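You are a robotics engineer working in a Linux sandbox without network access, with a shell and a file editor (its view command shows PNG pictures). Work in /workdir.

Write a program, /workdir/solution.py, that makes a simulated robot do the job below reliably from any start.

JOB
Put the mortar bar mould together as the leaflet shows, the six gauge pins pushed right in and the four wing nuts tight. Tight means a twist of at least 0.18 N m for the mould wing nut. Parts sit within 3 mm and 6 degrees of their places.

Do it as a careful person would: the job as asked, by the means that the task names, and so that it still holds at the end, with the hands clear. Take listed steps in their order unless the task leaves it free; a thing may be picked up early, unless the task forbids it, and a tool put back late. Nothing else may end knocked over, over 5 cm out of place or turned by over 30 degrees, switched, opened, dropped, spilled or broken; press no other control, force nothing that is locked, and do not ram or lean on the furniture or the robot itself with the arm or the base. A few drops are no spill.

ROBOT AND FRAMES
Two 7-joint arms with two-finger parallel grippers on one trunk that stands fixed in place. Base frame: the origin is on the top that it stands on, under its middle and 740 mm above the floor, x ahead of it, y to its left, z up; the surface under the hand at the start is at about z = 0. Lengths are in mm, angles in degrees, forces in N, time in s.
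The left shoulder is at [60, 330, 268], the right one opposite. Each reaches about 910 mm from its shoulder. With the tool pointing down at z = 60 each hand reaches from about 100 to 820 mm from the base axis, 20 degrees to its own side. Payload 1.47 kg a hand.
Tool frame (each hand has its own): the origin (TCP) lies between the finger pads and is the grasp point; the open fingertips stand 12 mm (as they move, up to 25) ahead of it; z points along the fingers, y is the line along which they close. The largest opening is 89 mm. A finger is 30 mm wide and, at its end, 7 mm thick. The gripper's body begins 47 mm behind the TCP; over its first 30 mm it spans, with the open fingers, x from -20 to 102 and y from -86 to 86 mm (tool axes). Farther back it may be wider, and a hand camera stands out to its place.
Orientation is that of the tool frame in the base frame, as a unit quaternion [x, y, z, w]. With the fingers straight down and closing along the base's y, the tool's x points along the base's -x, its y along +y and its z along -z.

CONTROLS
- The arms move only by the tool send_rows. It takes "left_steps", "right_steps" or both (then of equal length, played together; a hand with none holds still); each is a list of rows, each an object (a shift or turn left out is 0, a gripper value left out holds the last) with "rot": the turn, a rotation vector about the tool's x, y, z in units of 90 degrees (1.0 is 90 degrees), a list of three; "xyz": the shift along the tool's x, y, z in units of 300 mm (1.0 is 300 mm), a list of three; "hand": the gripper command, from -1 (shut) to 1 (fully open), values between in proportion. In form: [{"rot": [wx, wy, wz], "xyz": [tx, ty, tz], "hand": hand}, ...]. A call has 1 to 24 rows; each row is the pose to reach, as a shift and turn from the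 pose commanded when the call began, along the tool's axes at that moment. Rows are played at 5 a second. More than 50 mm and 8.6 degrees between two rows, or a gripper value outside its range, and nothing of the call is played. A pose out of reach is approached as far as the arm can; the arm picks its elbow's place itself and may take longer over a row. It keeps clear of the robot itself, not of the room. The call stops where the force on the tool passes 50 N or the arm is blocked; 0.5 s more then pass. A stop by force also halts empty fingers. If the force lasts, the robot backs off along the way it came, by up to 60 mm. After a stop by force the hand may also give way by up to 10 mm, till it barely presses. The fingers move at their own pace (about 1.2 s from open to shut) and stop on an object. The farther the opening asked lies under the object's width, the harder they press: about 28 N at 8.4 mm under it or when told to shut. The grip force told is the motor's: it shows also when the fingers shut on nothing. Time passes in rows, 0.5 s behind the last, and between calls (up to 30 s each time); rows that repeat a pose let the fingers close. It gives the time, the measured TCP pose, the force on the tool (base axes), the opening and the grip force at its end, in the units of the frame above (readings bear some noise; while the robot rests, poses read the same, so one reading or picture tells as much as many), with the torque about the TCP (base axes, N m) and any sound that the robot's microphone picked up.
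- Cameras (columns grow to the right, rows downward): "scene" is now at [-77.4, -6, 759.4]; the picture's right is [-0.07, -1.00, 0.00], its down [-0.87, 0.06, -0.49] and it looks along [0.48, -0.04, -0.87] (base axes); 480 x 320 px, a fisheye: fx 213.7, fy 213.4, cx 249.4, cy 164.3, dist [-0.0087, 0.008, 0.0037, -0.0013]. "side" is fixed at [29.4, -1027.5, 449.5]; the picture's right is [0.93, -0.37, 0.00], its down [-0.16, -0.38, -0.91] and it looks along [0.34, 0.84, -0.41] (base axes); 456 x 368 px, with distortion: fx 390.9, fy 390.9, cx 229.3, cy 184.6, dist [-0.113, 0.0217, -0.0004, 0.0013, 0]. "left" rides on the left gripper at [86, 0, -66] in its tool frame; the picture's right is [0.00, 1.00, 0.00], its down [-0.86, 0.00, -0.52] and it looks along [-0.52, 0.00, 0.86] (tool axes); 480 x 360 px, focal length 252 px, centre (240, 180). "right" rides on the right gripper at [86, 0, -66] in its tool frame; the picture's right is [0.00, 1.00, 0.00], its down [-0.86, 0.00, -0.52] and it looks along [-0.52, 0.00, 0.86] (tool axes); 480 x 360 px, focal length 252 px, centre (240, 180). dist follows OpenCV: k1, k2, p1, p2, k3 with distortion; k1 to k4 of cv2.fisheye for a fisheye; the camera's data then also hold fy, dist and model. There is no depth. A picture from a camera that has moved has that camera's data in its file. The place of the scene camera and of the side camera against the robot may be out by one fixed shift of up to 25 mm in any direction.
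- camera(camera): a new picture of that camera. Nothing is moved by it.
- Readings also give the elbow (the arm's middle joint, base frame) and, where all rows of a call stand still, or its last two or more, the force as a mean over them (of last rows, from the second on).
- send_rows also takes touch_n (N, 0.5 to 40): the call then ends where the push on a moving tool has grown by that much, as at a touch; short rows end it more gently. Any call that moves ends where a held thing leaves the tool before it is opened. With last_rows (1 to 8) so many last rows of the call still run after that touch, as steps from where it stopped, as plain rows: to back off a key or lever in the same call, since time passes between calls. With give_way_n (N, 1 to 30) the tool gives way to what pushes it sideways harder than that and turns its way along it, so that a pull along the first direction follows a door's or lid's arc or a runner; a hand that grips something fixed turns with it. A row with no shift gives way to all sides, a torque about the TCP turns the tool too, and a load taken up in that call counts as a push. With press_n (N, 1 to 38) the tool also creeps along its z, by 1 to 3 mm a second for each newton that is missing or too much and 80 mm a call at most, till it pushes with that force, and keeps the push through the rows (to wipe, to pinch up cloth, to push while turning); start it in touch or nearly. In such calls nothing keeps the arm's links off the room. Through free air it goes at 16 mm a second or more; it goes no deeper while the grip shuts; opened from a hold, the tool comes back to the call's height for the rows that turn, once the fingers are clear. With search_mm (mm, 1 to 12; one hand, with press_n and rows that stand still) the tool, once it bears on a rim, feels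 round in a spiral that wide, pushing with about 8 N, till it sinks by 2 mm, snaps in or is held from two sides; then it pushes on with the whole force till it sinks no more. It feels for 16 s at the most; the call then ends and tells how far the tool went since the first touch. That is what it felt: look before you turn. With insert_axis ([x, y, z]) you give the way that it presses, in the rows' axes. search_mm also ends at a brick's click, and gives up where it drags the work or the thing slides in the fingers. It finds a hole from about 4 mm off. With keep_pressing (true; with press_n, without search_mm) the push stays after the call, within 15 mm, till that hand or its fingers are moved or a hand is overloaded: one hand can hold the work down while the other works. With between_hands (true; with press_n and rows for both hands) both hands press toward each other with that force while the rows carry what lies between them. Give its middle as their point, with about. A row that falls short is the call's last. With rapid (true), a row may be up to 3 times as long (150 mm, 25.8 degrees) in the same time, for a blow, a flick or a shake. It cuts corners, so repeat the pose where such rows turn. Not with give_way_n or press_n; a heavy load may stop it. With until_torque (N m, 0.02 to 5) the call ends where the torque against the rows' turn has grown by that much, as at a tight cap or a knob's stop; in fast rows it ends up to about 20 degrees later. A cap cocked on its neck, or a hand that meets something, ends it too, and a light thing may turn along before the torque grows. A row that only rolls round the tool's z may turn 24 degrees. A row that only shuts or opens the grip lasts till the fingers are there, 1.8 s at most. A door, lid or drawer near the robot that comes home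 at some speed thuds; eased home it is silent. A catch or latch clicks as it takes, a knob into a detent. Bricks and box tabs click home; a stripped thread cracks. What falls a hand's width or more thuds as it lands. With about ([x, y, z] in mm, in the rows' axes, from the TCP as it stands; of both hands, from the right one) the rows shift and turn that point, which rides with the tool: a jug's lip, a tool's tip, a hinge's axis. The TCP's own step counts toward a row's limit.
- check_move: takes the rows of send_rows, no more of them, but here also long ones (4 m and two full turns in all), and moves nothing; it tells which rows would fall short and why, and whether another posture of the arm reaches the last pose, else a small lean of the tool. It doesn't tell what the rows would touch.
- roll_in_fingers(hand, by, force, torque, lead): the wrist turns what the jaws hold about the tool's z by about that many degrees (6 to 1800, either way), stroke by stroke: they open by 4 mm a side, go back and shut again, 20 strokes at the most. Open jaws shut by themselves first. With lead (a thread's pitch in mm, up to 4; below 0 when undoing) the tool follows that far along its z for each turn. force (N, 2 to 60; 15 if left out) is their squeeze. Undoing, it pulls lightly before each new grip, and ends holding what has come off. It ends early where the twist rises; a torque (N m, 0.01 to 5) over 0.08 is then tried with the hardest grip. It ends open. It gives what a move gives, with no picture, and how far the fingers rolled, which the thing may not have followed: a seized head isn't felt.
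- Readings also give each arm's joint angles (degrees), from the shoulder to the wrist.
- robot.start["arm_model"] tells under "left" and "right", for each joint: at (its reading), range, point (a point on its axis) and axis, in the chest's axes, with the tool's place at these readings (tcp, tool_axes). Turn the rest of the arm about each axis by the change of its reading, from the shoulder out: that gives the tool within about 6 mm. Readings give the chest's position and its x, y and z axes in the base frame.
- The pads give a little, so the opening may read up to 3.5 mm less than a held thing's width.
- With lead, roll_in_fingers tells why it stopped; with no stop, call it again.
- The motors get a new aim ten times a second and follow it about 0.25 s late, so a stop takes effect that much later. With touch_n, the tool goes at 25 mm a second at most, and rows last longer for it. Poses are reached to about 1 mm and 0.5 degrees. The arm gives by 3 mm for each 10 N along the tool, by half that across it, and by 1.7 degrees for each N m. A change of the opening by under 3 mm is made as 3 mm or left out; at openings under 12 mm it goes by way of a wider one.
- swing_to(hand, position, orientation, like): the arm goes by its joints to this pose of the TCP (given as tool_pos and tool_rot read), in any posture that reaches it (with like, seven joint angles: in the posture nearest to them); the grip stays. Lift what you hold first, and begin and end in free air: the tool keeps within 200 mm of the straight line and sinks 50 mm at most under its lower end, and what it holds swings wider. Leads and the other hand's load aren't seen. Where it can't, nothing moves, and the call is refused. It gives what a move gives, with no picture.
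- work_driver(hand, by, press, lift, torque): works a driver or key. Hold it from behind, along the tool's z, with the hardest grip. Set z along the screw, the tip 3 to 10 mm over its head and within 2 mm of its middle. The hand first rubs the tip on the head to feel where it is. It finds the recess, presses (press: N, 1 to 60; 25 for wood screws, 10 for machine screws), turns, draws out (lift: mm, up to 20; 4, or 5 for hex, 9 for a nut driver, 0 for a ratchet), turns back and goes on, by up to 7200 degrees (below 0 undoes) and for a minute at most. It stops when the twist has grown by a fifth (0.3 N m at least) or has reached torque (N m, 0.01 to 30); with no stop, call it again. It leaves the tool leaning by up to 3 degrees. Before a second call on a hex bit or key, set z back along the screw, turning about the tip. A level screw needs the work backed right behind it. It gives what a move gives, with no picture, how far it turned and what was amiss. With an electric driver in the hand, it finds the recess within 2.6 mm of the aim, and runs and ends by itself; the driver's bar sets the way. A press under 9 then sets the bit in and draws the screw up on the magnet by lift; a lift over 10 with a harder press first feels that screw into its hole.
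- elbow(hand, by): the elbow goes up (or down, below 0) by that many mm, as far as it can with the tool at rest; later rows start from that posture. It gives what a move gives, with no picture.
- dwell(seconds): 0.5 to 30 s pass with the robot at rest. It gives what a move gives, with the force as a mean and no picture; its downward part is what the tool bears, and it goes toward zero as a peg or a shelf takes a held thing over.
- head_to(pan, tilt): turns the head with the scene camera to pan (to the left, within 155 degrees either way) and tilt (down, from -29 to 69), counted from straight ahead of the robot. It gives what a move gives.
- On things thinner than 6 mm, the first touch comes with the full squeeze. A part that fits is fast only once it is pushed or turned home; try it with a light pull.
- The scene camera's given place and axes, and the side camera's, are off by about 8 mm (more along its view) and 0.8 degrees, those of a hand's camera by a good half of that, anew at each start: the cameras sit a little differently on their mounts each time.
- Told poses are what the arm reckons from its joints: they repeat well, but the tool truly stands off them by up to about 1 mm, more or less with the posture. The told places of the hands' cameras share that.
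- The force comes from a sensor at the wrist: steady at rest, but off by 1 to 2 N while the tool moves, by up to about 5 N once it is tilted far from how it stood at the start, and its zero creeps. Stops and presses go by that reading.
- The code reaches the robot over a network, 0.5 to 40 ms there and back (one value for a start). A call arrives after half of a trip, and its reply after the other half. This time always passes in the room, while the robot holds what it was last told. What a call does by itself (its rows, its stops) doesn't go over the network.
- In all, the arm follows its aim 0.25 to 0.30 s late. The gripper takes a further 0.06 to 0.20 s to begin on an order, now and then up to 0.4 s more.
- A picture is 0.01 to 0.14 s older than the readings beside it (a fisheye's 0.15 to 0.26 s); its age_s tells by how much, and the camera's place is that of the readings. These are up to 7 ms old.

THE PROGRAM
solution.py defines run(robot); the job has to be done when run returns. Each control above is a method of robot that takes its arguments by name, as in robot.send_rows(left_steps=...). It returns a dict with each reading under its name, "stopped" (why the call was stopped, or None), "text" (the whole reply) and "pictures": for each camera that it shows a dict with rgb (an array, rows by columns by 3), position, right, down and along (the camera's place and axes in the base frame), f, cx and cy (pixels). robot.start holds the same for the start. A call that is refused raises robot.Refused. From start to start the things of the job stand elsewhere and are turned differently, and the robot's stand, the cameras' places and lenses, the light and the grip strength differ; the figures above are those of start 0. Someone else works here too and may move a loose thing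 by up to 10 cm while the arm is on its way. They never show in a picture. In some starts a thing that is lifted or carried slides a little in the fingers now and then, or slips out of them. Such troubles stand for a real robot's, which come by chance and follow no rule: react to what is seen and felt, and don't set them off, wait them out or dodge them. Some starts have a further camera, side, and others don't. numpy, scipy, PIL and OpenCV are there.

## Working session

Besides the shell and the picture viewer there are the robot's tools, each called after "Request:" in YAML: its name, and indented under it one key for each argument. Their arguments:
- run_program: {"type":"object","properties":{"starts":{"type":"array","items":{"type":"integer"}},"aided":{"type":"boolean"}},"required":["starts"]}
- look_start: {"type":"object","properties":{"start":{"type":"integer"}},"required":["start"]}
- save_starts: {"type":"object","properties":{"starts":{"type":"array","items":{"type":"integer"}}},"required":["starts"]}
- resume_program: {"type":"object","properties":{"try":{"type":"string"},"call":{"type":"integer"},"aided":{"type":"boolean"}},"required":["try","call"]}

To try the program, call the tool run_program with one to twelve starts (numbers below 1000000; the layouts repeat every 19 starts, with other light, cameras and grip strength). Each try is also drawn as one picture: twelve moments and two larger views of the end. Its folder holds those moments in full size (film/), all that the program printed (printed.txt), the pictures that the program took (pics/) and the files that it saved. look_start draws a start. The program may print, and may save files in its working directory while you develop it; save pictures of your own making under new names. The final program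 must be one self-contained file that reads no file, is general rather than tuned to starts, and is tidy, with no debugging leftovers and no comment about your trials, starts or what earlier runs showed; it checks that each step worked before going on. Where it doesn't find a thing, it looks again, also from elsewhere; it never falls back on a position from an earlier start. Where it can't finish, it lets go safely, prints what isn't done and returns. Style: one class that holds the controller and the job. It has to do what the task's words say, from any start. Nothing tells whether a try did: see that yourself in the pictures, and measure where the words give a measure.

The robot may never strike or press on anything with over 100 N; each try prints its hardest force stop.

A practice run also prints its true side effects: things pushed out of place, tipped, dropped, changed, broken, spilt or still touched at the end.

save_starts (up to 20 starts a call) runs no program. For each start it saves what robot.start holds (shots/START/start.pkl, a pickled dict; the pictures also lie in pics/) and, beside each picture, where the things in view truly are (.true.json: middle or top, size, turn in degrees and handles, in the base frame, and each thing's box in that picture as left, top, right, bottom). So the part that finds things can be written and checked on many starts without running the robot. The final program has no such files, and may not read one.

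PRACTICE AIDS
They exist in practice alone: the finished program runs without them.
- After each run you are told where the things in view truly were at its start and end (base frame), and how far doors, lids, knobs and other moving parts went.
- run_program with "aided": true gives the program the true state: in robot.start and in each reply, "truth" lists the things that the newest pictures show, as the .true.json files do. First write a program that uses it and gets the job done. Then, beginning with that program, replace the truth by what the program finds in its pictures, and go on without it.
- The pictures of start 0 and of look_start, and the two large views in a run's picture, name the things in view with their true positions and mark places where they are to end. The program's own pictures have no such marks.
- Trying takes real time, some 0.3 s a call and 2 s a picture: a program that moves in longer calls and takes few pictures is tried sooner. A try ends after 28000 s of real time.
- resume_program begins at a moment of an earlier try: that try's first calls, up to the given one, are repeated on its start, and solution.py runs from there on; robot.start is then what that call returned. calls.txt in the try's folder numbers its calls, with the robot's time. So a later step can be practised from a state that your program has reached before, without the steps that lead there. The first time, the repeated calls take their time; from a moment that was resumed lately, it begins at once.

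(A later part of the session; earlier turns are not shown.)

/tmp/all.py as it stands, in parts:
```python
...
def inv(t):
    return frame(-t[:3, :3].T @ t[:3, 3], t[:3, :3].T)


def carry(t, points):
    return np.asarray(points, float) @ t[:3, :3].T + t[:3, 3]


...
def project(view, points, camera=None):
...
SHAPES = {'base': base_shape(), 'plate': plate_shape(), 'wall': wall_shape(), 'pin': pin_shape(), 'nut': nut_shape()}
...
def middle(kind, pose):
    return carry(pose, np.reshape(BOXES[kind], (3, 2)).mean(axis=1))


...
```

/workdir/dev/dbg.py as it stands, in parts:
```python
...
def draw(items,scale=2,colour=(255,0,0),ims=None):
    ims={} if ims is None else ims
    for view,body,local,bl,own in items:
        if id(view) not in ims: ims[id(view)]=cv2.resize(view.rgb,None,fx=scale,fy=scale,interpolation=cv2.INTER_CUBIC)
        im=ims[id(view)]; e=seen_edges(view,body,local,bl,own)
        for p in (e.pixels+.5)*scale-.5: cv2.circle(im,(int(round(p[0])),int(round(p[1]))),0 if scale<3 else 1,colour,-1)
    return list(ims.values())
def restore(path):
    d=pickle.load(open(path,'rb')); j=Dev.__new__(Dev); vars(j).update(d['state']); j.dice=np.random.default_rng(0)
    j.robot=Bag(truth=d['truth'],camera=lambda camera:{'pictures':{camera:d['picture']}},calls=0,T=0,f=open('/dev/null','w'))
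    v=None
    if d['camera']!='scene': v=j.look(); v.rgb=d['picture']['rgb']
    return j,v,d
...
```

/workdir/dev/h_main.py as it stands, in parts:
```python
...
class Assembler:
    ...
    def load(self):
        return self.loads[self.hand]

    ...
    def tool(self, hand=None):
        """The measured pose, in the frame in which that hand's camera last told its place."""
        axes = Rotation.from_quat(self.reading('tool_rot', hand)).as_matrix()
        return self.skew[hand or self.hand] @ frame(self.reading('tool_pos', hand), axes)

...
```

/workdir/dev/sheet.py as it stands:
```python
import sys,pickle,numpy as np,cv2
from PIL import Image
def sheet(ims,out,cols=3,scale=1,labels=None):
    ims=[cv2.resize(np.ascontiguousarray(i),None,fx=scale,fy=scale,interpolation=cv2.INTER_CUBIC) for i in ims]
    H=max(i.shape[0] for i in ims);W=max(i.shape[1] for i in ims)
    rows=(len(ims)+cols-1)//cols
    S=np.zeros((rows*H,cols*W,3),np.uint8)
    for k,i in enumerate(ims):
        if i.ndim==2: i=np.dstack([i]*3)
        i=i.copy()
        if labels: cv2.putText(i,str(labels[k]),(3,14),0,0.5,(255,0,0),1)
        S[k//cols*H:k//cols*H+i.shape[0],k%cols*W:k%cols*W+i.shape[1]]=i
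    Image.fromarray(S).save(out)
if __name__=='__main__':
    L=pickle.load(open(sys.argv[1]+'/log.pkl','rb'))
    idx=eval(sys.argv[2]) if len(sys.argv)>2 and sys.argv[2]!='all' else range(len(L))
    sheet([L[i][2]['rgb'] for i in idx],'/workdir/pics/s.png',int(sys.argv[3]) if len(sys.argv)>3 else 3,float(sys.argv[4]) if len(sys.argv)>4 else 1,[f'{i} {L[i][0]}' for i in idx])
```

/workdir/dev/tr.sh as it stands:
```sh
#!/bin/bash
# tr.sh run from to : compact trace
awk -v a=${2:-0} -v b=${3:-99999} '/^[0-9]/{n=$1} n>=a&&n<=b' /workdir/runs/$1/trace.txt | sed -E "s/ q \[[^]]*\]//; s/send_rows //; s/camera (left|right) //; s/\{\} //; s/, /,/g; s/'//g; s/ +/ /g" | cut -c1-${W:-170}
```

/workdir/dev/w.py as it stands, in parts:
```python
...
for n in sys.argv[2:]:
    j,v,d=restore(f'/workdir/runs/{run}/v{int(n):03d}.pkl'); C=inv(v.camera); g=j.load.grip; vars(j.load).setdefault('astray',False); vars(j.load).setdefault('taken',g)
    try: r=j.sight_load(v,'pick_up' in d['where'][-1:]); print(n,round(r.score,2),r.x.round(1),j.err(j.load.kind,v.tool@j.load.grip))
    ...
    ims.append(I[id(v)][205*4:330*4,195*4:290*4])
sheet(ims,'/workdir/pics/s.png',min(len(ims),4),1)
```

Request:
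run_program:
  starts: [0,1,2,3]
  aided: true

```text
start 0: the program ran to its end; ended at 1095 s after 644 calls; force stops 0; side effects: none; picture: runs/027_start0/film.png
truly, at the start (base frame, mm): mould base middle [313.0, -81.0, 33.0], turned 82.0 degrees; end plate middle [260.0, 227.0, 20.0], turned -12.0 degrees; gauge pin middle [326.0, 273.0, 7.0], turned -171.0 degrees; gauge pin middle [471.0, 72.0, 7.0], turned -44.0 degrees; gauge pin middle [408.0, 101.0, 7.0], turned -147.0 degrees; mould wall middle [123.0, 64.0, 20.0], turned 114.0 degrees; mould wall middle [579.0, 220.0, 20.0], turned 80.0 degrees; end plate middle [135.0, -508.0, 20.0], turned 166.0 degrees; gauge pin middle [295.0, -392.0, 7.0], turned 110.0 degrees; gauge pin middle [484.0, -285.0, 7.0], turned -114.0 degrees; gauge pin middle [476.0, -349.0, 7.0], turned 177.0 degrees; mould wall middle [325.0, -512.0, 20.0], turned 71.0 degrees; mould wall middle [258.0, -277.0, 20.0], turned -16.0 degrees; mould wing nut middle [478.0, -64.0, 6.0], turned -139.0 degrees; mould wing nut middle [421.0, 162.0, 11.0], turned -93.0 degrees; mould wing nut middle [489.0, -218.0, 6.0], turned 91.0 degrees
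truly, at the end (base frame, mm): mould base middle [313.0, -81.0, 33.0], turned 82.0 degrees; end plate middle [325.0, 3.0, 32.0], turned -98.0 degrees; gauge pin middle [326.0, 6.0, 32.0], turned -98.0 degrees; gauge pin middle [276.0, 13.0, 32.0], turned -99.0 degrees; gauge pin middle [251.0, -161.0, 32.0], turned 82.0 degrees; mould wall middle [239.0, -71.0, 32.0], turned 82.0 degrees; mould wall middle [388.0, -92.0, 32.0], turned 82.0 degrees; end plate middle [301.0, -166.0, 32.0], turned 82.0 degrees; gauge pin middle [300.0, -168.0, 32.0], turned 82.0 degrees; gauge pin middle [349.0, -175.0, 32.0], turned 82.0 degrees; gauge pin middle [375.0, -1.0, 32.0], turned -98.0 degrees; mould wall middle [289.0, -78.0, 32.0], turned -98.0 degrees; mould wall middle [338.0, -85.0, 32.0], turned 82.0 degrees; mould wing nut middle [282.0, 120.0, 6.0], turned 63.0 degrees; mould wing nut middle [391.0, -179.0, 69.0], turned -143.0 degrees; mould wing nut middle [393.0, 115.0, 6.0], turned -176.0 degrees
[461 t=788.0 real=1101] MISHAP Mishap('the nut is not clear to see') ['advance', 'fit_next', 'pick_up', 'pick_up', 'grasp']
[496 t=842.7 real=1181] ASIDE lying nut False 1
[509 t=870.2 real=1220] MISHAP Mishap('the nut is not clear to see') ['advance', 'fit_next', 'pick_up', 'pick_up', 'grasp']
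[521 t=885.4 real=1235] MISHAP Mishap('the nut was not caught') ['advance', 'fit_next', 'pick_up', 'pick_up', 'grasp']
[526 t=893.8 real=1244] MISHAP Mishap('the nut is not where it was') ['advance', 'fit_next', 'pick_up', 'pick_up', 'grasp', 'locate']
[539 t=914.7 real=1266] MISHAP Mishap('the nut was not caught') ['advance', 'fit_next', 'pick_up', 'pick_up', 'grasp']
[544 t=923.0 real=1274] MISHAP Mishap('the nut is not where it was') ['advance', 'fit_next', 'pick_up', 'pick_up', 'grasp', 'locate']
[554 t=936.9 real=1291] ASIDE lying nut True 1
[571 t=967.0 real=1330] MISHAP Mishap('the nut was not caught') ['advance', 'fit_next', 'pick_up', 'pick_up', 'grasp']
[576 t=975.1 real=1337] MISHAP Mishap('the nut is not where it was') ['advance', 'fit_next', 'pick_up', 'pick_up', 'grasp', 'locate']
[586 t=988.4 real=1353] ASIDE lying nut False 1
[599 t=1014.8 real=1386] MISHAP Mishap('the nut is not clear to see') ['advance', 'fit_next', 'pick_up', 'pick_up', 'grasp']
[611 t=1030.0 real=1400] MISHAP Mishap('the nut was not caught') ['advance', 'fit_next', 'pick_up', 'pick_up', 'grasp']
[616 t=1038.0 real=1408] MISHAP Mishap('the nut is not where it was') ['advance', 'fit_next', 'pick_up', 'pick_up', 'grasp', 'locate']
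[631 t=1062.5 real=1436] MISHAP Mishap('the nut has slid in the fingers') ['advance', 'fit_next', 'deliver']
[631 t=1062.5 real=1436] ASIDE lying nut True 2
[642 t=1090.8 real=1476] MISHAP Mishap('something is in the way of the nut') ['advance', 'fit_next', 'pick_up', 'pick_up', 'grasp']
Giving up: advance did not succeed
Not done: 2 x nut not fitted, 4 x nut not tight
[644 t=1095.5 real=1480] end

start 1: the program ran to its end; ended at 778 s after 395 calls; force stops 0; side effects: none; picture: runs/027_start1/film.png
truly, at the start (base frame, mm): mould base middle [453.0, 46.0, 33.0], turned 90.0 degrees; end plate middle [205.0, -205.0, 20.0], turned 92.0 degrees; gauge pin middle [285.0, -18.0, 7.0], turned -19.0 degrees; gauge pin middle [153.0, 52.0, 7.0], turned -8.0 degrees; gauge pin middle [246.0, 176.0, 7.0], turned 80.0 degrees; mould wall middle [206.0, -142.0, 20.0], turned 176.0 degrees; mould wall middle [93.0, 41.0, 20.0], turned 97.0 degrees; end plate middle [463.0, -189.0, 20.0], turned -92.0 degrees; gauge pin middle [642.0, -38.0, 7.0], turned 155.0 degrees; gauge pin middle [754.0, 103.0, 7.0], turned -179.0 degrees; gauge pin middle [599.0, 118.0, 7.0], turned 42.0 degrees; mould wall middle [753.0, -198.0, 20.0], turned -163.0 degrees; mould wall middle [868.0, -57.0, 20.0], turned 175.0 degrees; mould wing nut middle [324.0, 187.0, 6.0], turned -179.0 degrees; mould wing nut middle [251.0, 119.0, 6.0], turned 132.0 degrees; mould wing nut middle [672.0, 131.0, 11.0], turned -37.0 degrees
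truly, at the end (base frame, mm): mould base middle [453.0, 46.0, 33.0], turned 90.0 degrees; end plate middle [452.0, -40.0, 32.0], turned 90.0 degrees; gauge pin middle [285.0, -18.0, 7.0], turned -19.0 degrees; gauge pin middle [153.0, 52.0, 7.0], turned -8.0 degrees; gauge pin middle [246.0, 176.0, 7.0], turned 80.0 degrees; mould wall middle [528.0, 47.0, 32.0], turned -90.0 degrees; mould wall middle [93.0, 41.0, 20.0], turned 97.0 degrees; end plate middle [454.0, 133.0, 32.0], turned -90.0 degrees; gauge pin middle [642.0, -38.0, 7.0], turned 155.0 degrees; gauge pin middle [754.0, 103.0, 7.0], turned -179.0 degrees; gauge pin middle [599.0, 118.0, 7.0], turned 42.0 degrees; mould wall middle [378.0, 47.0, 32.0], turned 90.0 degrees; mould wall middle [428.0, 47.0, 32.0], turned -91.0 degrees; mould wing nut middle [324.0, 187.0, 6.0], turned -179.0 degrees; mould wing nut middle [251.0, 119.0, 6.0], turned 132.0 degrees; mould wing nut middle [672.0, 131.0, 11.0], turned -37.0 degrees
it found no way there; nothing moved') ['advance', 'fit_next', 'drag', 'drag', 'grasp', 'travel']
[381 t=680.7 real=1065] DRAG wall
[382 t=680.7 real=1067] MISHAP Mishap('swing refused: it found no way there; nothing moved') ['advance', 'fit_next', 'drag', 'drag', 'grasp', 'travel']
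[382 t=680.7 real=1074] DRAG wall
[383 t=680.7 real=1077] MISHAP Mishap('swing refused: it found no way there; nothing moved') ['advance', 'fit_next', 'drag', 'drag', 'grasp', 'travel']
[383 t=680.7 real=1083] DRAG wall
[384 t=680.7 real=1087] MISHAP Mishap('swing refused: it found no way there; nothing moved') ['advance', 'fit_next', 'drag', 'drag', 'grasp', 'travel']
[384 t=680.7 real=1092] DRAG wall
[385 t=680.7 real=1095] MISHAP Mishap('swing refused: it found no way there; nothing moved') ['advance', 'fit_next', 'drag', 'drag', 'grasp', 'travel']
[385 t=680.7 real=1102] DRAG wall
[386 t=680.7 real=1106] MISHAP Mishap('swing refused: it found no way there; nothing moved') ['advance', 'fit_next', 'drag', 'drag', 'grasp', 'travel']
[386 t=680.7 real=1112] DRAG wall
[387 t=680.7 real=1117] MISHAP Mishap('swing refused: it found no way there; nothing moved') ['advance', 'fit_next', 'drag', 'drag', 'grasp', 'travel']
[387 t=680.7 real=1123] DRAG wall
[388 t=680.7 real=1127] MISHAP Mishap('swing refused: it found no way there; nothing moved') ['advance', 'fit_next', 'drag', 'drag', 'grasp', 'travel']
[388 t=680.7 real=1134] DRAG wall
[389 t=680.7 real=1139] MISHAP Mishap('swing refused: it found no way there; nothing moved') ['advance', 'fit_next', 'drag', 'drag', 'grasp', 'travel']
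[389 t=680.7 real=1145] DRAG wall
[390 t=680.7 real=1149] MISHAP Mishap('swing refused: it found no way there; nothing moved') ['advance', 'fit_next', 'drag', 'drag', 'grasp', 'travel']
[390 t=680.7 real=1155] DRAG wall
[391 t=680.7 real=1160] MISHAP Mishap('swing refused: it found no way there; nothing moved') ['advance', 'fit_next', 'drag', 'drag', 'grasp', 'travel']
[391 t=680.7 real=1167] DRAG wall
[392 t=680.7 real=1172] MISHAP Mishap('swing refused: it found no way there; nothing moved') ['advance', 'fit_next', 'drag', 'drag', 'grasp', 'travel']
[392 t=680.7 real=1178] DRAG wall
[393 t=680.7 real=1182] MISHAP Mishap('swing refused: it found no way there; nothing moved') ['advance', 'fit_next', 'drag', 'drag', 'grasp', 'travel']
Giving up: advance did not succeed
Not done: 1 x wall not fitted, 6 x pin not fitted, 4 x nut not fitted, pins not checked, 4 x nut not tight
[395 t=778.0 real=1185] end

start 2: the program ran to its end; ended at 1632 s after 900 calls; force stops 0; side effects: none; picture: runs/027_start2/film.png
truly, at the start (base frame, mm): mould base middle [301.0, -62.0, 33.0], turned 13.0 degrees; end plate middle [238.0, 269.0, 20.0], turned 28.0 degrees; gauge pin middle [325.0, 137.0, 7.0], turned 84.0 degrees; gauge pin middle [343.0, 232.0, 7.0], turned -110.0 degrees; gauge pin middle [466.0, 204.0, 7.0], turned -107.0 degrees; mould wall middle [88.0, 93.0, 20.0], turned 81.0 degrees; mould wall middle [585.0, 200.0, 20.0], turned -19.0 degrees; end plate middle [282.0, -258.0, 20.0], turned 94.0 degrees; gauge pin middle [164.0, -430.0, 7.0], turned -69.0 degrees; gauge pin middle [417.0, -258.0, 7.0], turned 64.0 degrees; gauge pin middle [433.0, -342.0, 7.0], turned 74.0 degrees; mould wall middle [119.0, -156.0, 20.0], turned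 86.0 degrees; mould wall middle [532.0, -460.0, 20.0], turned 1.0 degrees; mould wing nut middle [461.0, -92.0, 11.0], turned -114.0 degrees; mould wing nut middle [480.0, 87.0, 6.0], turned 160.0 degrees; mould wing nut middle [467.0, -200.0, 6.0], turned 1.0 degrees
truly, at the end (base frame, mm): mould base middle [301.0, -63.0, 33.0], turned 13.0 degrees; end plate middle [217.0, -81.0, 32.0], turned 13.0 degrees; gauge pin middle [204.0, -32.0, 32.0], turned 13.0 degrees; gauge pin middle [376.0, 6.0, 32.0], turned -167.0 degrees; gauge pin middle [387.0, -43.0, 32.0], turned -167.0 degrees; mould wall middle [284.0, 11.0, 32.0], turned 12.0 degrees; mould wall middle [295.0, -38.0, 32.0], turned 12.0 degrees; end plate middle [384.0, -44.0, 32.0], turned -167.0 degrees; gauge pin middle [215.0, -82.0, 32.0], turned 13.0 degrees; gauge pin middle [226.0, -131.0, 32.0], turned 14.0 degrees; gauge pin middle [398.0, -92.0, 32.0], turned -166.0 degrees; mould wall middle [306.0, -87.0, 32.0], turned 13.0 degrees; mould wall middle [317.0, -136.0, 32.0], turned 12.0 degrees; mould wing nut middle [405.0, -133.0, 63.0], turned -146.0 degrees; mould wing nut middle [237.0, -170.0, 63.0], turned -169.0 degrees; mould wing nut middle [365.0, 45.0, 63.0], turned -53.0 degrees
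[202 t=349.7 real=491] MISHAP Mishap('the wall did not go in') ['advance', 'fit_next', 'deliver', 'lower_bar']
[212 t=374.4 real=535] MISHAP Mishap('the wall did not go in') ['advance', 'fit_next', 'deliver', 'lower_bar']
[495 t=885.5 real=1382] ASIDE pin False 1
[614 t=1096.9 real=1680] ASIDE lying nut False 1
The mould is assembled and its nuts are tight.
[900 t=1631.7 real=2569] end

start 3: the program ran to its end; ended at 1295 s after 741 calls; force stops 0; side effects: none; picture: runs/027_start3/film.png
truly, at the start (base frame, mm): mould base middle [346.0, -4.0, 33.0], turned -8.0 degrees; end plate middle [241.0, 177.0, 20.0], turned 70.0 degrees; gauge pin middle [404.0, 178.0, 7.0], turned 9.0 degrees; gauge pin middle [403.0, 228.0, 7.0], turned -125.0 degrees; gauge pin middle [511.0, 281.0, 7.0], turned -148.0 degrees; mould wall middle [279.0, 355.0, 20.0], turned 88.0 degrees; mould wall middle [465.0, 395.0, 20.0], turned -65.0 degrees; end plate middle [394.0, -178.0, 20.0], turned 82.0 degrees; gauge pin middle [369.0, -239.0, 7.0], turned -170.0 degrees; gauge pin middle [388.0, -324.0, 7.0], turned -147.0 degrees; gauge pin middle [471.0, -235.0, 7.0], turned 95.0 degrees; mould wall middle [227.0, -365.0, 20.0], turned 48.0 degrees; mould wall middle [115.0, -54.0, 20.0], turned 111.0 degrees; mould wing nut middle [512.0, 209.0, 6.0], turned 67.0 degrees; mould wing nut middle [518.0, 150.0, 6.0], turned 104.0 degrees; mould wing nut middle [520.0, 53.0, 6.0], turned 57.0 degrees
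truly, at the end (base frame, mm): mould base middle [346.0, -4.0, 33.0], turned -8.0 degrees; end plate middle [431.0, -16.0, 32.0], turned 172.0 degrees; gauge pin middle [259.0, 8.0, 32.0], turned -8.0 degrees; gauge pin middle [440.0, 33.0, 32.0], turned 172.0 degrees; gauge pin middle [252.0, -42.0, 32.0], turned -8.0 degrees; mould wall middle [350.0, 20.0, 32.0], turned 172.0 degrees; mould wall middle [356.0, 70.0, 32.0], turned -8.0 degrees; end plate middle [261.0, 7.0, 32.0], turned -8.0 degrees; gauge pin middle [426.0, -66.0, 32.0], turned 173.0 degrees; gauge pin middle [266.0, 57.0, 32.0], turned -8.0 degrees; gauge pin middle [433.0, -16.0, 32.0], turned 172.0 degrees; mould wall middle [336.0, -79.0, 32.0], turned -8.0 degrees; mould wall middle [343.0, -29.0, 32.0], turned 172.0 degrees; mould wing nut middle [273.0, 98.0, 69.0], turned -53.0 degrees; mould wing nut middle [444.0, 74.0, 69.0], turned -38.0 degrees; mould wing nut middle [160.0, 119.0, 6.0], turned -178.0 degrees
[184 t=320.6 real=406] MISHAP Mishap('the wall did not go in') ['advance', 'fit_next', 'deliver', 'lower_bar']
[185 t=322.2 real=408] ASIDE wall True 2
[214 t=382.3 real=508] MISHAP Mishap('the wall did not go in') ['advance', 'fit_next', 'deliver', 'lower_bar']
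[489 t=875.7 real=1283] MISHAP Mishap('the nut is not where it was') ['advance', 'fit_next', 'pick_up', 'pick_up', 'grasp', 'locate']
[499 t=889.9 real=1299] ASIDE lying nut True 1
[518 t=929.4 real=1346] MISHAP Mishap('the nut was not caught') ['advance', 'fit_next', 'pick_up', 'pick_up', 'grasp']
[565 t=1012.8 real=1473] MISHAP Mishap('the nut is not where it was') ['advance', 'fit_next', 'pick_up', 'pick_up', 'grasp', 'locate']
[575 t=1025.7 real=1489] ASIDE lying nut True 1
[596 t=1059.2 real=1535] MISHAP Mishap('the nut has slid in the fingers') ['advance', 'fit_next', 'deliver']
[596 t=1059.2 real=1535] ASIDE lying nut True 2
[597 t=1059.2 real=1546] MISHAP Mishap('swing refused: it found no way there; nothing moved') ['advance', 'fit_next', 'deliver', 'set_aside', 'set_aside', 'travel']
[597 t=1059.2 real=1546] ASIDE lying nut True 3
[598 t=1059.2 real=1558] MISHAP Mishap('swing refused: it found no way there; nothing moved') ['advance', 'fit_next', 'deliver', 'set_aside', 'set_aside', 'travel']
[598 t=1059.2 real=1558] ASIDE lying nut True 4
[599 t=1075.8 real=1568] MISHAP Mishap('the nut slipped out of the fingers') ['advance', 'fit_next', 'deliver', 'set_aside', 'set_aside', 'travel', 'check_load']
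[611 t=1095.7 real=1586] MISHAP Mishap('the nut is not clear to see') ['advance', 'fit_next', 'pick_up', 'pick_up', 'grasp']
[619 t=1104.7 real=1595] MISHAP Mishap('the nut is not clear to see') ['advance', 'fit_next', 'pick_up', 'pick_up', 'grasp']
[627 t=1113.5 real=1602] MISHAP Mishap('the nut is not clear to see') ['advance', 'fit_next', 'pick_up', 'pick_up', 'grasp']
[640 t=1128.9 real=1618] ASIDE lying nut True 1
[660 t=1162.8 real=1656] ASIDE lying nut True 1
[675 t=1189.1 real=1686] MISHAP Mishap('the nut is not clear to see') ['advance', 'fit_next', 'pick_up', 'pick_up', 'grasp']
[691 t=1212.9 real=1707] ASIDE lying nut True 1
[708 t=1239.9 real=1740] ASIDE lying nut True 1
[720 t=1260.8 real=1765] MISHAP Mishap('the nut is not clear to see') ['advance', 'fit_next', 'pick_up', 'pick_up', 'grasp']
[733 t=1276.0 real=1780] ASIDE lying nut True 1
Giving up: advance did not succeed
Not done: 1 x nut not fitted, 4 x nut not tight
[741 t=1294.6 real=1802] end
```

```bash
cd /workdir/dev; for r in 027_start0 027_start3 027_start2; do echo == $r; awk '/camera/{v=$4} /# PICK.*nut|# load nut|MISHAP|ASIDE/{if(f||/nut/){f=1; print v,$0}}' ../runs/$r/trace.txt | sed -E "s/\['advance.*//; s/ +/ /g" | cut -c1-150 | head -42; done
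```

```text
== 027_start0
v101 # PICK left nut [420. 163. 11.] 0 30 True 0.7
v104 # load nut 0.69 119 [-0.2 0.2 0. 0.3 -0.2 -0.1] err[-0.3 1.1 -0.2] yaw0.3 tilt0
v105 # load nut 0.74 120 [-0.3 0. 0. 0.1 -0.4 0. ] err[-0. 1. -0.5] yaw0.1 tilt0
v105 # PICK right lying nut [ 488. -218. 6.] 0 50 True 2.0
v107 # MISHAP Mishap('the nut is not clear to see') 
v107 # PICK right lying nut [ 488. -221. 6.] 0 50 True 4.9
v110 # load nut 0.66 155 [-0.2 0.1 -0. -0.1 -0.3 -0.3] err[-1.3 -0.5 0.2] yaw-0.3 tilt90
v111 # load nut 0.64 155 [ 0.2 -0. -0. 0. -0.7 -0.8] err[-0.7 0.8 0.1] yaw0.1 tilt0
v111 # PICK right lying nut [ 531. -155. 6.] 0 50 False 21.7
v114 # load nut 0.58 143 [ 1. -0.3 0. -0.3 -0.8 -1.5] err[ 53.1 -92.4 99.8] yaw35.4 tilt90
v114 # ASIDE lying nut False 1
v115 # load nut 0.66 141 [ 0.1 -0.1 0. -0.3 -0. 1. ] err[-95.3 130.2 37. ] yaw4.3 tilt0
v115 # PICK right lying nut [320. 120. 6.] -35 50 True 2.5
v117 # MISHAP Mishap('the nut is not clear to see') 
v117 # PICK right lying nut [319. 121. 6.] -35 50 True 5.8
v119 # MISHAP Mishap('the nut was not caught') 
v119 # PICK right lying nut [319. 120. 6.] -35 50 True 8.9
v120 # MISHAP Mishap('the nut is not where it was') 
v120 # PICK left lying nut [318. 129. 6.] -35 50 True 12.5
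v122 # MISHAP Mishap('the nut was not caught') 
v122 # PICK left lying nut [317. 130. 6.] -24 50 True 15.1
v123 # MISHAP Mishap('the nut is not where it was') 
v123 # PICK left lying nut [311. 136. 6.] 0 50 True 18.5
v126 # load nut 0.37 155 ASTRAY [-0.6 0.1 -0. 0. -0.4 -0.4] same err[-0.6 1.8 0.8] yaw-6.1 tilt90
v126 # ASIDE lying nut True 1
v127 # load nut 0.39 155 ASTRAY [-0.6 0.2 -0. -0. -0.1 -1.1] same err[-14.8 130. 36.9] yaw85.1 tilt0
v127 # PICK left lying nut [400. 120. 6.] -35 50 True 17.6
v129 # MISHAP Mishap('the nut was not caught') 
v129 # PICK left lying nut [400. 119. 6.] -24 50 True 21.0
v130 # MISHAP Mishap('the nut is not where it was') 
v130 # PICK left lying nut [478. -65. 6.] 0 50 False 21.6
v133 # load nut 0.70 138 [0.3 0. 0. 0. 0.1 0.7] err[-0.8 1. 0.1] yaw0.7 tilt90
v133 # ASIDE lying nut False 1
v134 # load nut 0.79 139 [-0. 0. 0. -0.1 0.5 0.5] err[-0.9 1.2 -0. ] yaw-0.2 tilt90
v134 # PICK left lying nut [280. 120. 6.] -35 50 True 2.4
v136 # MISHAP Mishap('the nut is not clear to see') 
v136 # PICK left lying nut [279. 120. 6.] -35 50 True 5.1
v138 # MISHAP Mishap('the nut was not caught') 
v138 # PICK left lying nut [280. 119. 6.] -35 50 True 8.2
v139 # MISHAP Mishap('the nut is not where it was') 
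v139 # PICK right lying nut [275. 122. 6.] -35 50 True 12.7
v142 # load nut 0.52 155 [-1. -0.1 -0. 0.4 0.6 -1.8] err[-0.2 -1.6 0. ] yaw-2.5 tilt90
== 027_start3
v106 # PICK right nut [ 530. -219. 10.] 0 30 True 1.3
v109 # load nut 0.71 125 [-0.5 -0.2 -0. -0.3 0.2 -0.3] err[ 36.8 -179.5 104.2] yaw54.3 tilt90
v110 # load nut 0.77 127 [-0.1 -0.1 0. 0. 0.1 0.1] err[-74.9 -68.7 162.5] yaw66.1 tilt90
v110 # PICK right lying nut [520. 53. 6.] 0 50 True 2.6
v111 # MISHAP Mishap('the nut is not where it was') 
v111 # PICK right lying nut [496. -38. 6.] 0 50 True 1.7
v114 # load nut 0.40 156 ASTRAY [-0.6 -0.2 -0. 0.1 -0.5 0.3] same err[-0.7 -1.6 -0.4] yaw9.8 tilt90
v114 # ASIDE lying nut True 1
v115 # load nut 0.34 155 ASTRAY [ 0.5 -0.3 -0. 0.1 -0.6 0.7] same err[-1.6 -0.4 -0.6] yaw10.0 tilt90
v115 # PICK left lying nut [160. 40. 6.] -12 50 True 1.6
v117 # MISHAP Mishap('the nut was not caught') 
v117 # PICK left lying nut [512. 209. 6.] 0 50 True 2.3
v120 # load nut 0.74 157 [ 0. -0.1 0. 0. -0.4 -1.5] err[0.8 0.1 0. ] yaw1.3 tilt90
v121 # load nut 0.72 154 [-0. 0. 0. -0.1 -0.1 0. ] err[ 1.3 0.6 -0.5] yaw0.3 tilt1
v121 # PICK left lying nut [518. 151. 6.] 25 50 True 2.9
v124 # load nut 0.58 140 [ 0.2 0. -0. 0.1 -0.4 -0.6] err[ 0.8 0.7 -0.1] yaw0.3 tilt90
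v125 # load nut 0.58 140 [ 0. -0. -0. -0. -0.7 0.2] err[ 0.6 0.3 -0.5] yaw-0.1 tilt1
v125 # PICK left lying nut [162. 41. 6.] -35 50 True 6.0
v126 # MISHAP Mishap('the nut is not where it was') 
v126 # PICK left lying nut [158. 38. 6.] 0 50 True 12.6
v129 # load nut 0.41 155 ASTRAY [ 1. -0.2 0. 0.3 -0. -1.6] same err[-0.4 0.9 0. ] yaw8.0 tilt90
v129 # ASIDE lying nut True 1
v130 # load nut 0.42 156 ASTRAY [ 1.2 -0.2 0. 0.1 -0.7 -0.2] same err[-0.7 -0.7 -0.1] yaw7.9 tilt90
v130 # PICK left lying nut [ 280. -200. 6.] -35 50 True 8.1
v133 # load nut 0.45 148 [-0.1 -0.1 -0. -0.1 0.3 1. ] err[ 0.2 0.1 -0.4] yaw0.7 tilt90
v134 # load nut 0.45 148 ASTRAY [-0.2 -0.1 -0. 0.2 -0.9 0.5] same err[-0.2 -0.6 0. ] yaw-14.0 tilt1
v134 # MISHAP Mishap('the nut has slid in the fingers') 
v134 # ASIDE lying nut True 2
v134 # MISHAP Mishap('swing refused: it found no way there; nothing moved') 
v134 # ASIDE lying nut True 3
v134 # MISHAP Mishap('swing refused: it found no way there; nothing moved') 
v134 # ASIDE lying nut True 4
v134 # MISHAP Mishap('the nut slipped out of the fingers') 
v135 # PICK right lying nut [ 265. -297. 6.] -35 50 True 3.8
v137 # MISHAP Mishap('the nut is not clear to see') 
v137 # PICK right lying nut [ 266. -300. 6.] -35 50 True 5.9
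v139 # MISHAP Mishap('the nut is not clear to see') 
v139 # PICK right lying nut [ 265. -299. 6.] -35 50 True 9.3
v141 # MISHAP Mishap('the nut is not clear to see') 
v141 # PICK right lying nut [ 266. -300. 6.] -24 50 True 12.8
v144 # load nut 0.34 152 ASTRAY [-1.7 -0.1 -0. 0.1 -0.7 0.6] same err[ 1.3 -1.8 0.3] yaw0.5 tilt113
v144 # ASIDE lying nut True 1
== 027_start2
v119 # PICK left lying nut [ 466. -201. 6.] 0 50 True 1.1
v122 # load nut 0.71 155 [-0.8 0.1 -0. -0.2 -0.9 -0.2] err[-1.3 0.3 0.1] yaw0.0 tilt90
v123 # load nut 0.66 155 [ 0.3 0. -0. -0. -0.7 -0.3] err[-0.3 -0.2 -1.5] yaw0.5 tilt1
v123 # PICK left nut [460. -93. 11.] 0 30 True 1.0
v126 # load nut 0.73 125 [-0.1 -0.3 -0. -0.3 0.3 -0.1] err[-1.2 0.4 -0.1] yaw0.4 tilt0
v127 # load nut 0.73 119 [ 0. -0.1 -0. -0.2 -0.1 -0.3] err[-0.8 -0.3 -0.4] yaw1.0 tilt0
v127 # PICK right lying nut [479. 87. 6.] 0 50 True 3.2
v130 # load nut 0.80 155 [ 0.3 -0. 0. -0.1 -0.8 0.3] err[-0.4 0.6 -0.2] yaw0.2 tilt90
v131 # load nut 0.72 155 [ 0. -0. 0. 0.1 0. -0.3] err[ 0.3 -0. -0.2] yaw-0.2 tilt1
v131 # PICK right lying nut [ 484. -298. 6.] 0 34 False 22.5
v134 # load nut 0.61 138 [ 0.5 0.1 -0. -0. 0.1 -0.8] err[ 80.2 -164.6 37.5] yaw57.5 tilt0
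v134 # ASIDE lying nut False 1
v135 # load nut 0.63 127 [ 0.2 0.2 -0. -0. -0.3 1.2] err[-45.3 116.1 37. ] yaw-68.2 tilt0
v135 # PICK right lying nut [320. 160. 6.] -35 50 True 2.3
v138 # load nut 0.52 150 [-0.1 -0.1 -0. 0.2 0.4 0.3] err[-45. 116.3 37.4] yaw-68.2 tilt0
v139 # load nut 0.50 152 [-0.1 0.1 0. -0.3 0.9 1.6] err[-167.1 -36.5 99.8] yaw74.3 tilt0
```

```bash
cd /workdir/dev; cat > x.py <<'E'
"python3 x.py run:n ... : crop round the loose part or load nearest to the tool, raw | overlay"
from dbg import *
ims=[]
for a in sys.argv[1:]:
    run,n=a.split(':'); j,v,d=restore(f'/workdir/runs/{run}/v{int(n):03d}.pkl'); C=inv(v.camera)
    if j.load: kind,pose=j.load.kind,v.tool@j.load.grip
    else: p=min(j.loose,key=lambda p:np.linalg.norm((p.spot-carry(v.tool,(0,0,30)))[:2])); kind,pose=p.kind,p.pose
    c=project(v,middle(kind,pose)).round().astype(int); R=40; Z=4
    I={}; draw([(v,SHAPES[kind],C@pose,[],True)],Z,(0,255,255),I); im=np.pad(I[id(v)],((R*Z,R*Z),(R*Z,R*Z),(0,0)))
    ims.append(im[c[1]*Z:(c[1]+2*R)*Z,c[0]*Z:(c[0]+2*R)*Z].copy()); cv2.putText(ims[-1],a[9:],(2,14),0,.5,(255,0,0),1)
sheet(ims,'/workdir/pics/s.png',min(len(ims),4),1)
E
python3 x.py 027_start0:{106,107,116,117,119,120,122,126} 027_start3:{112,113,114,117}; ./tr.sh 027_start0 512 521
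```

```text
512 right 1 t 876.0 [324.0,115.6,112.9] F [-0.3,-0.5,-0.1] T [0.06,-0.03,-0.09] w 69.6 0.0 
513 swing_to right 0 t 876.8 [325.6,115.3,127.0] F [-0.6,-0.6,0.2] T [0.07,-0.08,-0.12] w 69.6 0.1 
514 v118 [pick_up,grasp,locate]
515 right 1 t 878.2 [324.5,115.2,126.9] F [-0.5,-0.6,0.1] T [0.07,-0.06,-0.11] w 49.6 0.0 
516 right 4 t 879.6 [323.0,116.8,66.8] F [-0.5,-0.8,0.0] T [0.1,-0.06,-0.11] w 49.6 0.0 
517 v119 [pick_up,pick_up,grasp]
518 right 1 t 880.4 [323.9,114.8,60.3] F [-0.1,-0.3,0.1] T [0.03,-0.02,-0.08] w 49.6 0.1 
519 right 7 {touch_n: 6} t 882.3 [324.0,114.5,27.9] F [-0.3,-0.6,0.1] T [0.07,-0.04,-0.1] w 49.6 0.0 
520 right 1 t 884.1 [324.5,114.5,29.1] F [0.1,-0.9,3.0] T [0.04,-0.03,-0.07] w 12.7 28.0 
521 right 1 t 885.4 [324.3,114.6,27.8] F [-0.6,-0.6,0.2] T [0.07,-0.08,-0.12] w 49.6 0.0 
 # MISHAP Mishap(the nut was not caught) [advance,fit_next,pick_up,pick_up,grasp]
```

View /workdir/pics/s.png

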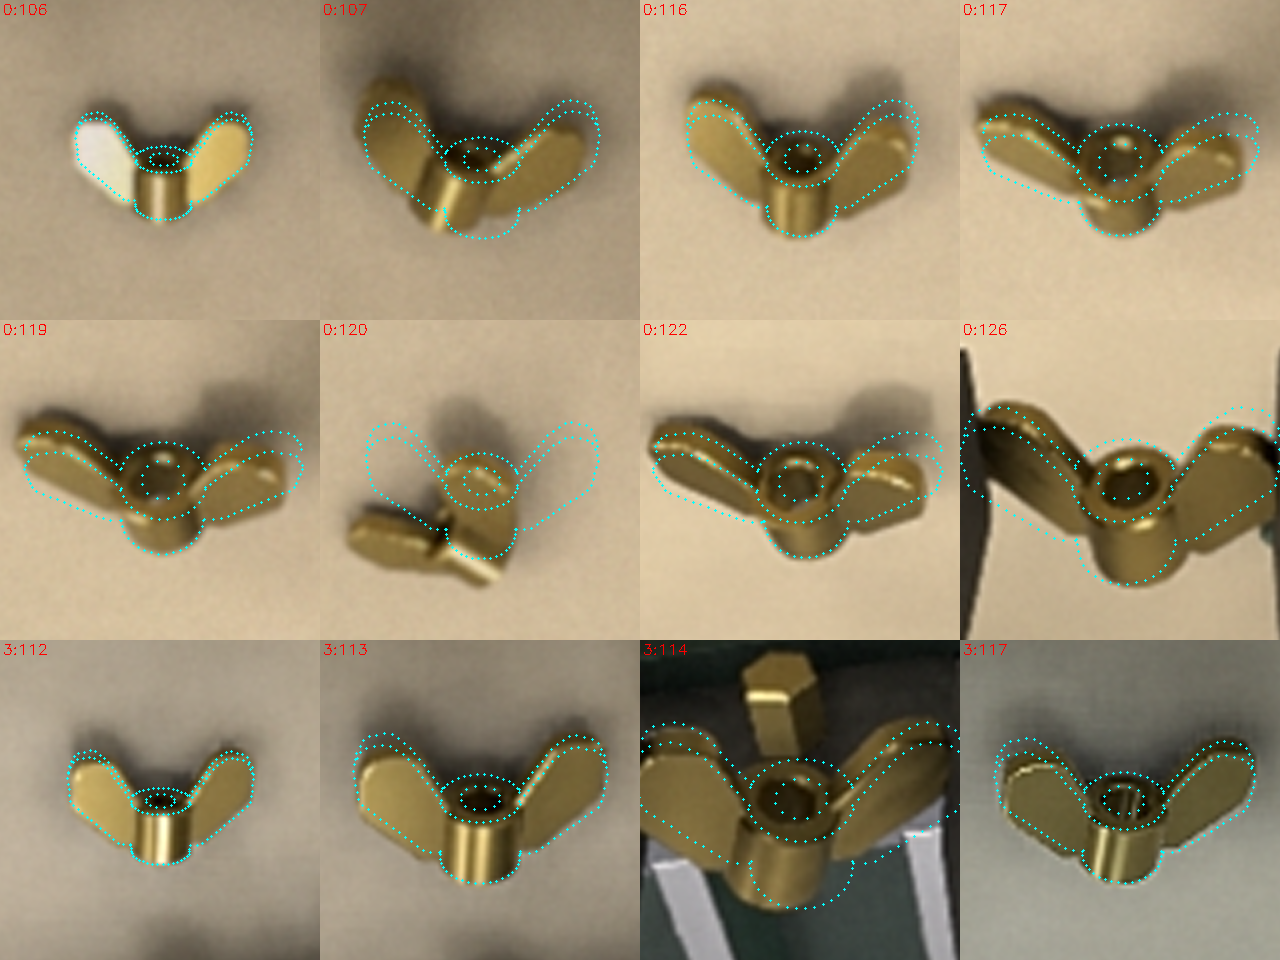

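```bash
cd /workdir/dev; cat t4lib.py t6.py; grep -n "REFUSED" ../runs/027_start1/trace.txt | head -3 | cut -c1-200; grep -B3 -m1 REFUSED ../runs/027_start1/trace.txt | cut -c1-220;  grep -B3 -m1 REFUSED ../runs/027_start3/trace.txt | cut -c1-220; head -c 1500 ../runs/027_start1/printed.txt
```

```text
"offline: plan the whole job on true layouts"
from dbg import *
LF=pickle.load(open('leaflets.pkl','rb'))
KIND={v:k for k,v in NAMES.items()}
def setup(s):
    j=Dev(Bag(start=dict(S(s)))); j.leaflet=LF[s]@shift(x=10)
    for t in layout(s):
        c=flat(*t['centre'][:2],t['yaw'])
        if t['name']=='mould base': j.base=c
        elif t['name'] in KIND:
            k=KIND[t['name']]; p={'plate':c@turn(z=90),'wall':c,'pin':c@shift(-4,0,7),'nut':c@NUT_LYING if t['tilt']>45 else c}[k]
            j.loose.append(Bag(kind=k,pose=p,trust=1,misses=0))
    for h in HANDS: j.now[h+'_joint angles']=REST; j.now[h+'_width']=40
    return j
from t5 import *
for s,xy,d in ((1,(93,41),(0,90,0)),(9,(100,-16),(50,0,0))):
    j=setup(s); p=min(j.loose,key=lambda p:np.linalg.norm(p.pose[:2,3]-xy)); j.loose=[q for q in j.loose if q.kind in('pin','nut') or q is p]
    solids=j.mould()+j.clutter(p); end=shift(*d)@p.pose
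    for h in HANDS:
        print(s,h,'onward',j.takes(h,HOLDS['wall'],[end],solids)[0][:,0].round(1))
        print('  start',j.takes(h,drag_holds('wall'),[p.pose],solids)[0][:,0].round(1))
        print('  end',j.takes(h,drag_holds('wall'),[end],solids)[0][:,0].round(1))
    for k in (0,2,3,5,18,20,21,23): print('  ',k,why(j,'right' if s==1 else 'left',descent(p.pose@inv(drag_holds('wall')[k].grip)),28,solids)[:150])
63:63 swing_to REFUSED it found no way there; nothing moved
438:331 swing_to REFUSED it found no way there; nothing moved
440:332 swing_to REFUSED it found no way there; nothing moved
60 swing_to left 0 {} t 97.5 [411.9, 330.1, 736.2] F [-0.1, 1.0, -0.6] T [-0.12, -0.09, -0.09] w 88.0 0.0 q [1, -15, -1, 55, 0, 100, -90]  
61 send_rows right 1 {} t 99.3 [412.3, -329.6, 736.3] F [-0.3, 0.0, -0.1] T [0.02, -0.07, -0.02] w 87.5 0.2 q [0, -15, 0, 55, 0, 100, 90]  
62 swing_to right 0 {} t 104.3 [150.2, -202.4, 847.5] F [0.2, -0.5, 0.5] T [-0.01, 0.02, -0.01] w 87.5 0.0 q [57, -34, 5, 52, -10, 100, 98]  
63 swing_to REFUSED it found no way there; nothing moved
   # mould 0.84 519 [ 0.01 -0.33 -0.01 -0.5  -0.01  0.47  0.02 -0.13  0.29 -0.01] err[ -0.2  -0.8 -33.5] yaw0.1 tilt0
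   # MISHAP Mishap('the nut has slid in the fingers') ['advance', 'fit_next', 'deliver']
   # ASIDE lying nut True 2
597 swing_to REFUSED it found no way there; nothing moved
[266 t=466.8 real=689] MISHAP Mishap('the wall did not go in') ['advance', 'fit_next', 'deliver', 'lower_bar']
[277 t=492.2 real=739] MISHAP Mishap('the wall did not go in') ['advance', 'fit_next', 'deliver', 'lower_bar']
[278 t=493.9 real=741] ASIDE wall True 3
[331 t=591.0 real=902] MISHAP Mishap('swing refused: it found no way there; nothing moved') ['advance', 'fit_next', 'deliver', 'travel']
[332 t=591.0 real=903] MISHAP Mishap('swing refused: it found no way there; nothing moved') ['advance', 'fit_next', 'deliver', 'travel']
[333 t=591.0 real=903] MISHAP Mishap('swing refused: it found no way there; nothing moved') ['advance', 'fit_next', 'deliver', 'travel']
[334 t=591.0 real=903] MISHAP Mishap('swing refused: it found no way there; nothing moved') ['advance', 'fit_next', 'deliver', 'travel']
[334 t=591.0 real=903] ASIDE wall False 5
[376 t=673.8 real=1026] DRAG wall
[378 t=680.7 real=1029] MISHAP Mishap('swing refused: it found no way there; nothing moved') ['advance', 'fit_next', 'drag', 'drag', 'grasp', 'travel']
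[378 t=680.7 real=1037] DRAG wall
[379 t=680.7 real=1041] MISHAP Mishap('swing refused: it found no way there; nothing moved') ['advance', 'fit_next', 'drag', 'drag', 'grasp', 'travel']
[379 t=680.7 real=1047] DRAG wall
[380 t=680.7 real=1050] MISHAP Mishap('swing refused: it found no way there; nothing moved') ['advance', 'fit_next', 'drag', 'drag', 'grasp', 'travel']
[380 t=680.7 real=1056] DRAG wall
[381 t=680.7 real=1059] MISHAP Mishap('swing refused: i
```

```bash
cd /workdir/dev; for a in "027_start1 59 66" "027_start1 328 337" "027_start1 375 379" "027_start3 594 599"; do set -- $a; awk -v a=$2 -v b=$3 '/^[0-9]/{n=$1} n>=a&&n<=b' ../runs/$1/trace.txt | sed -E "s/ F \[.*\] w / w /; s/\['advance.*//" | cut -c1-170; echo; done; grep -h -A3 "^63 " ../runs/027_start1/calls.txt
```

```text
59 swing_to left 0 {} t 95.2 [167.6, 112.5, 656.5] w 88.0 0.1 q [-12, -54, 18, 84, 28, 108, -98]  
60 swing_to left 0 {} t 97.5 [411.9, 330.1, 736.2] w 88.0 0.0 q [1, -15, -1, 55, 0, 100, -90]  
61 send_rows right 1 {} t 99.3 [412.3, -329.6, 736.3] w 87.5 0.2 q [0, -15, 0, 55, 0, 100, 90]  
62 swing_to right 0 {} t 104.3 [150.2, -202.4, 847.5] w 87.5 0.0 q [57, -34, 5, 52, -10, 100, 98]  
63 swing_to REFUSED it found no way there; nothing moved
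64 swing_to right 0 {} t 106.4 [-5.8, -79.4, 676.3] w 87.5 0.1 q [87, -34, 11, 76, -2, 104, 114]  
65 swing_to right 0 {} t 108.0 [-169.1, -182.8, 489.5] w 87.5 0.1 q [120, -33, 17, 101, 5, 109, 131]  
66 swing_to right 0 {} t 109.5 [-116.7, -138.8, 249.2] w 87.5 0.2 q [136, -31, 5, 141, -9, 84, 142]  

328 send_rows right 7 {} t 589.0 [857.6, -56.9, 135.5] w 10.0 27.8 q [23, 64, -3, 50, -35, 30, 53]  
329 camera right v084 ['fit_next', 'pick_up', 'pick_up']
   # load wall 0.89 55  [-0.2  0.2 -0.   0.   0.  -0. ] err[-1.1 -0.4 -0.5] yaw-0.4 tilt0
330 swing_to right 0 {} t 591.0 [858.3, -37.6, 224.4] w 10.0 28.3 q [22, 54, -4, 59, -39, 17, 51]  
331 swing_to REFUSED it found no way there; nothing moved
   # MISHAP Mishap('swing refused: it found no way there; nothing moved') 
332 swing_to REFUSED it found no way there; nothing moved
   # MISHAP Mishap('swing refused: it found no way there; nothing moved') 
333 swing_to REFUSED it found no way there; nothing moved
   # MISHAP Mishap('swing refused: it found no way there; nothing moved') 
334 swing_to REFUSED it found no way there; nothing moved
   # MISHAP Mishap('swing refused: it found no way there; nothing moved') 
   # ASIDE wall False 5
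335 swing_to right 0 {} t 603.9 [789.0, -27.1, 218.6] w 10.0 28.1 q [24, 46, 0, 65, -11, 37, -32]  
336 swing_to right 0 {} t 607.0 [370.8, -214.8, 152.0] w 10.0 28.2 q [4, -11, -4, 146, 37, 65, -142]  
337 swing_to right 0 {} t 608.0 [324.3, -167.6, 135.6] w 10.0 27.9 q [7, -8, -2, 148, 43, 69, -142]  

375 send_rows right 1 {} t 672.0 [428.7, 51.3, 51.9] w 35.5 0.0 q [47, 32, 2, 102, -11, 56, -34]  
376 send_rows right 6 {} t 673.8 [428.1, 52.2, 150.0] w 35.5 0.0 q [47, 24, 3, 97, -10, 70, -35]  
   # STEP fit_next ('wall',) True 673.8
   # DRAG wall
377 send_rows right 1 {} t 680.7 [428.3, 52.3, 149.9] w 47.5 0.0 q [47, 24, 3, 97, -10, 70, -35]  
378 swing_to REFUSED it found no way there; nothing moved
   # MISHAP Mishap('swing refused: it found no way there; nothing moved') 
   # DRAG wall
379 swing_to REFUSED it found no way there; nothing moved
   # MISHAP Mishap('swing refused: it found no way there; nothing moved') 
   # DRAG wall

594 swing_to left 0 {} t 1058.3 [236.7, -59.7, 153.4] w 35.6 28.1 q [82, 9, 8, 129, -54, 72, 135]  
595 swing_to left 0 {} t 1059.2 [224.3, -85.6, 175.7] w 35.6 28.0 q [90, 7, 2, 129, -59, 71, 134]  
596 camera left v134 
   # load nut 0.45 148 ASTRAY [-0.2 -0.1 -0.   0.2 -0.9  0.5] same err[-0.2 -0.6  0. ] yaw-14.0 tilt1
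   # mould 0.84 519 [ 0.01 -0.33 -0.01 -0.5  -0.01  0.47  0.02 -0.13  0.29 -0.01] err[ -0.2  -0.8 -33.5] yaw0.1 tilt0
   # MISHAP Mishap('the nut has slid in the fingers') 
   # ASIDE lying nut True 2
597 swing_to REFUSED it found no way there; nothing moved
   # MISHAP Mishap('swing refused: it found no way there; nothing moved') 
   # ASIDE lying nut True 3
598 swing_to REFUSED it found no way there; nothing moved
   # MISHAP Mishap('swing refused: it found no way there; nothing moved') 
   # ASIDE lying nut True 4
599 swing_to left 0 {} t 1075.8 [224.4, -85.4, 175.5] w 0.0 20.3 q [90, 7, 2, 129, -59, 71, 134] stopped (left hand): the held thing left the tool; the commanded pose is 
   # MISHAP Mishap('the nut slipped out of the fingers') 

63 106.4 s swing_to
64 108.0 s swing_to
65 109.5 s swing_to
66 109.5 s camera
```

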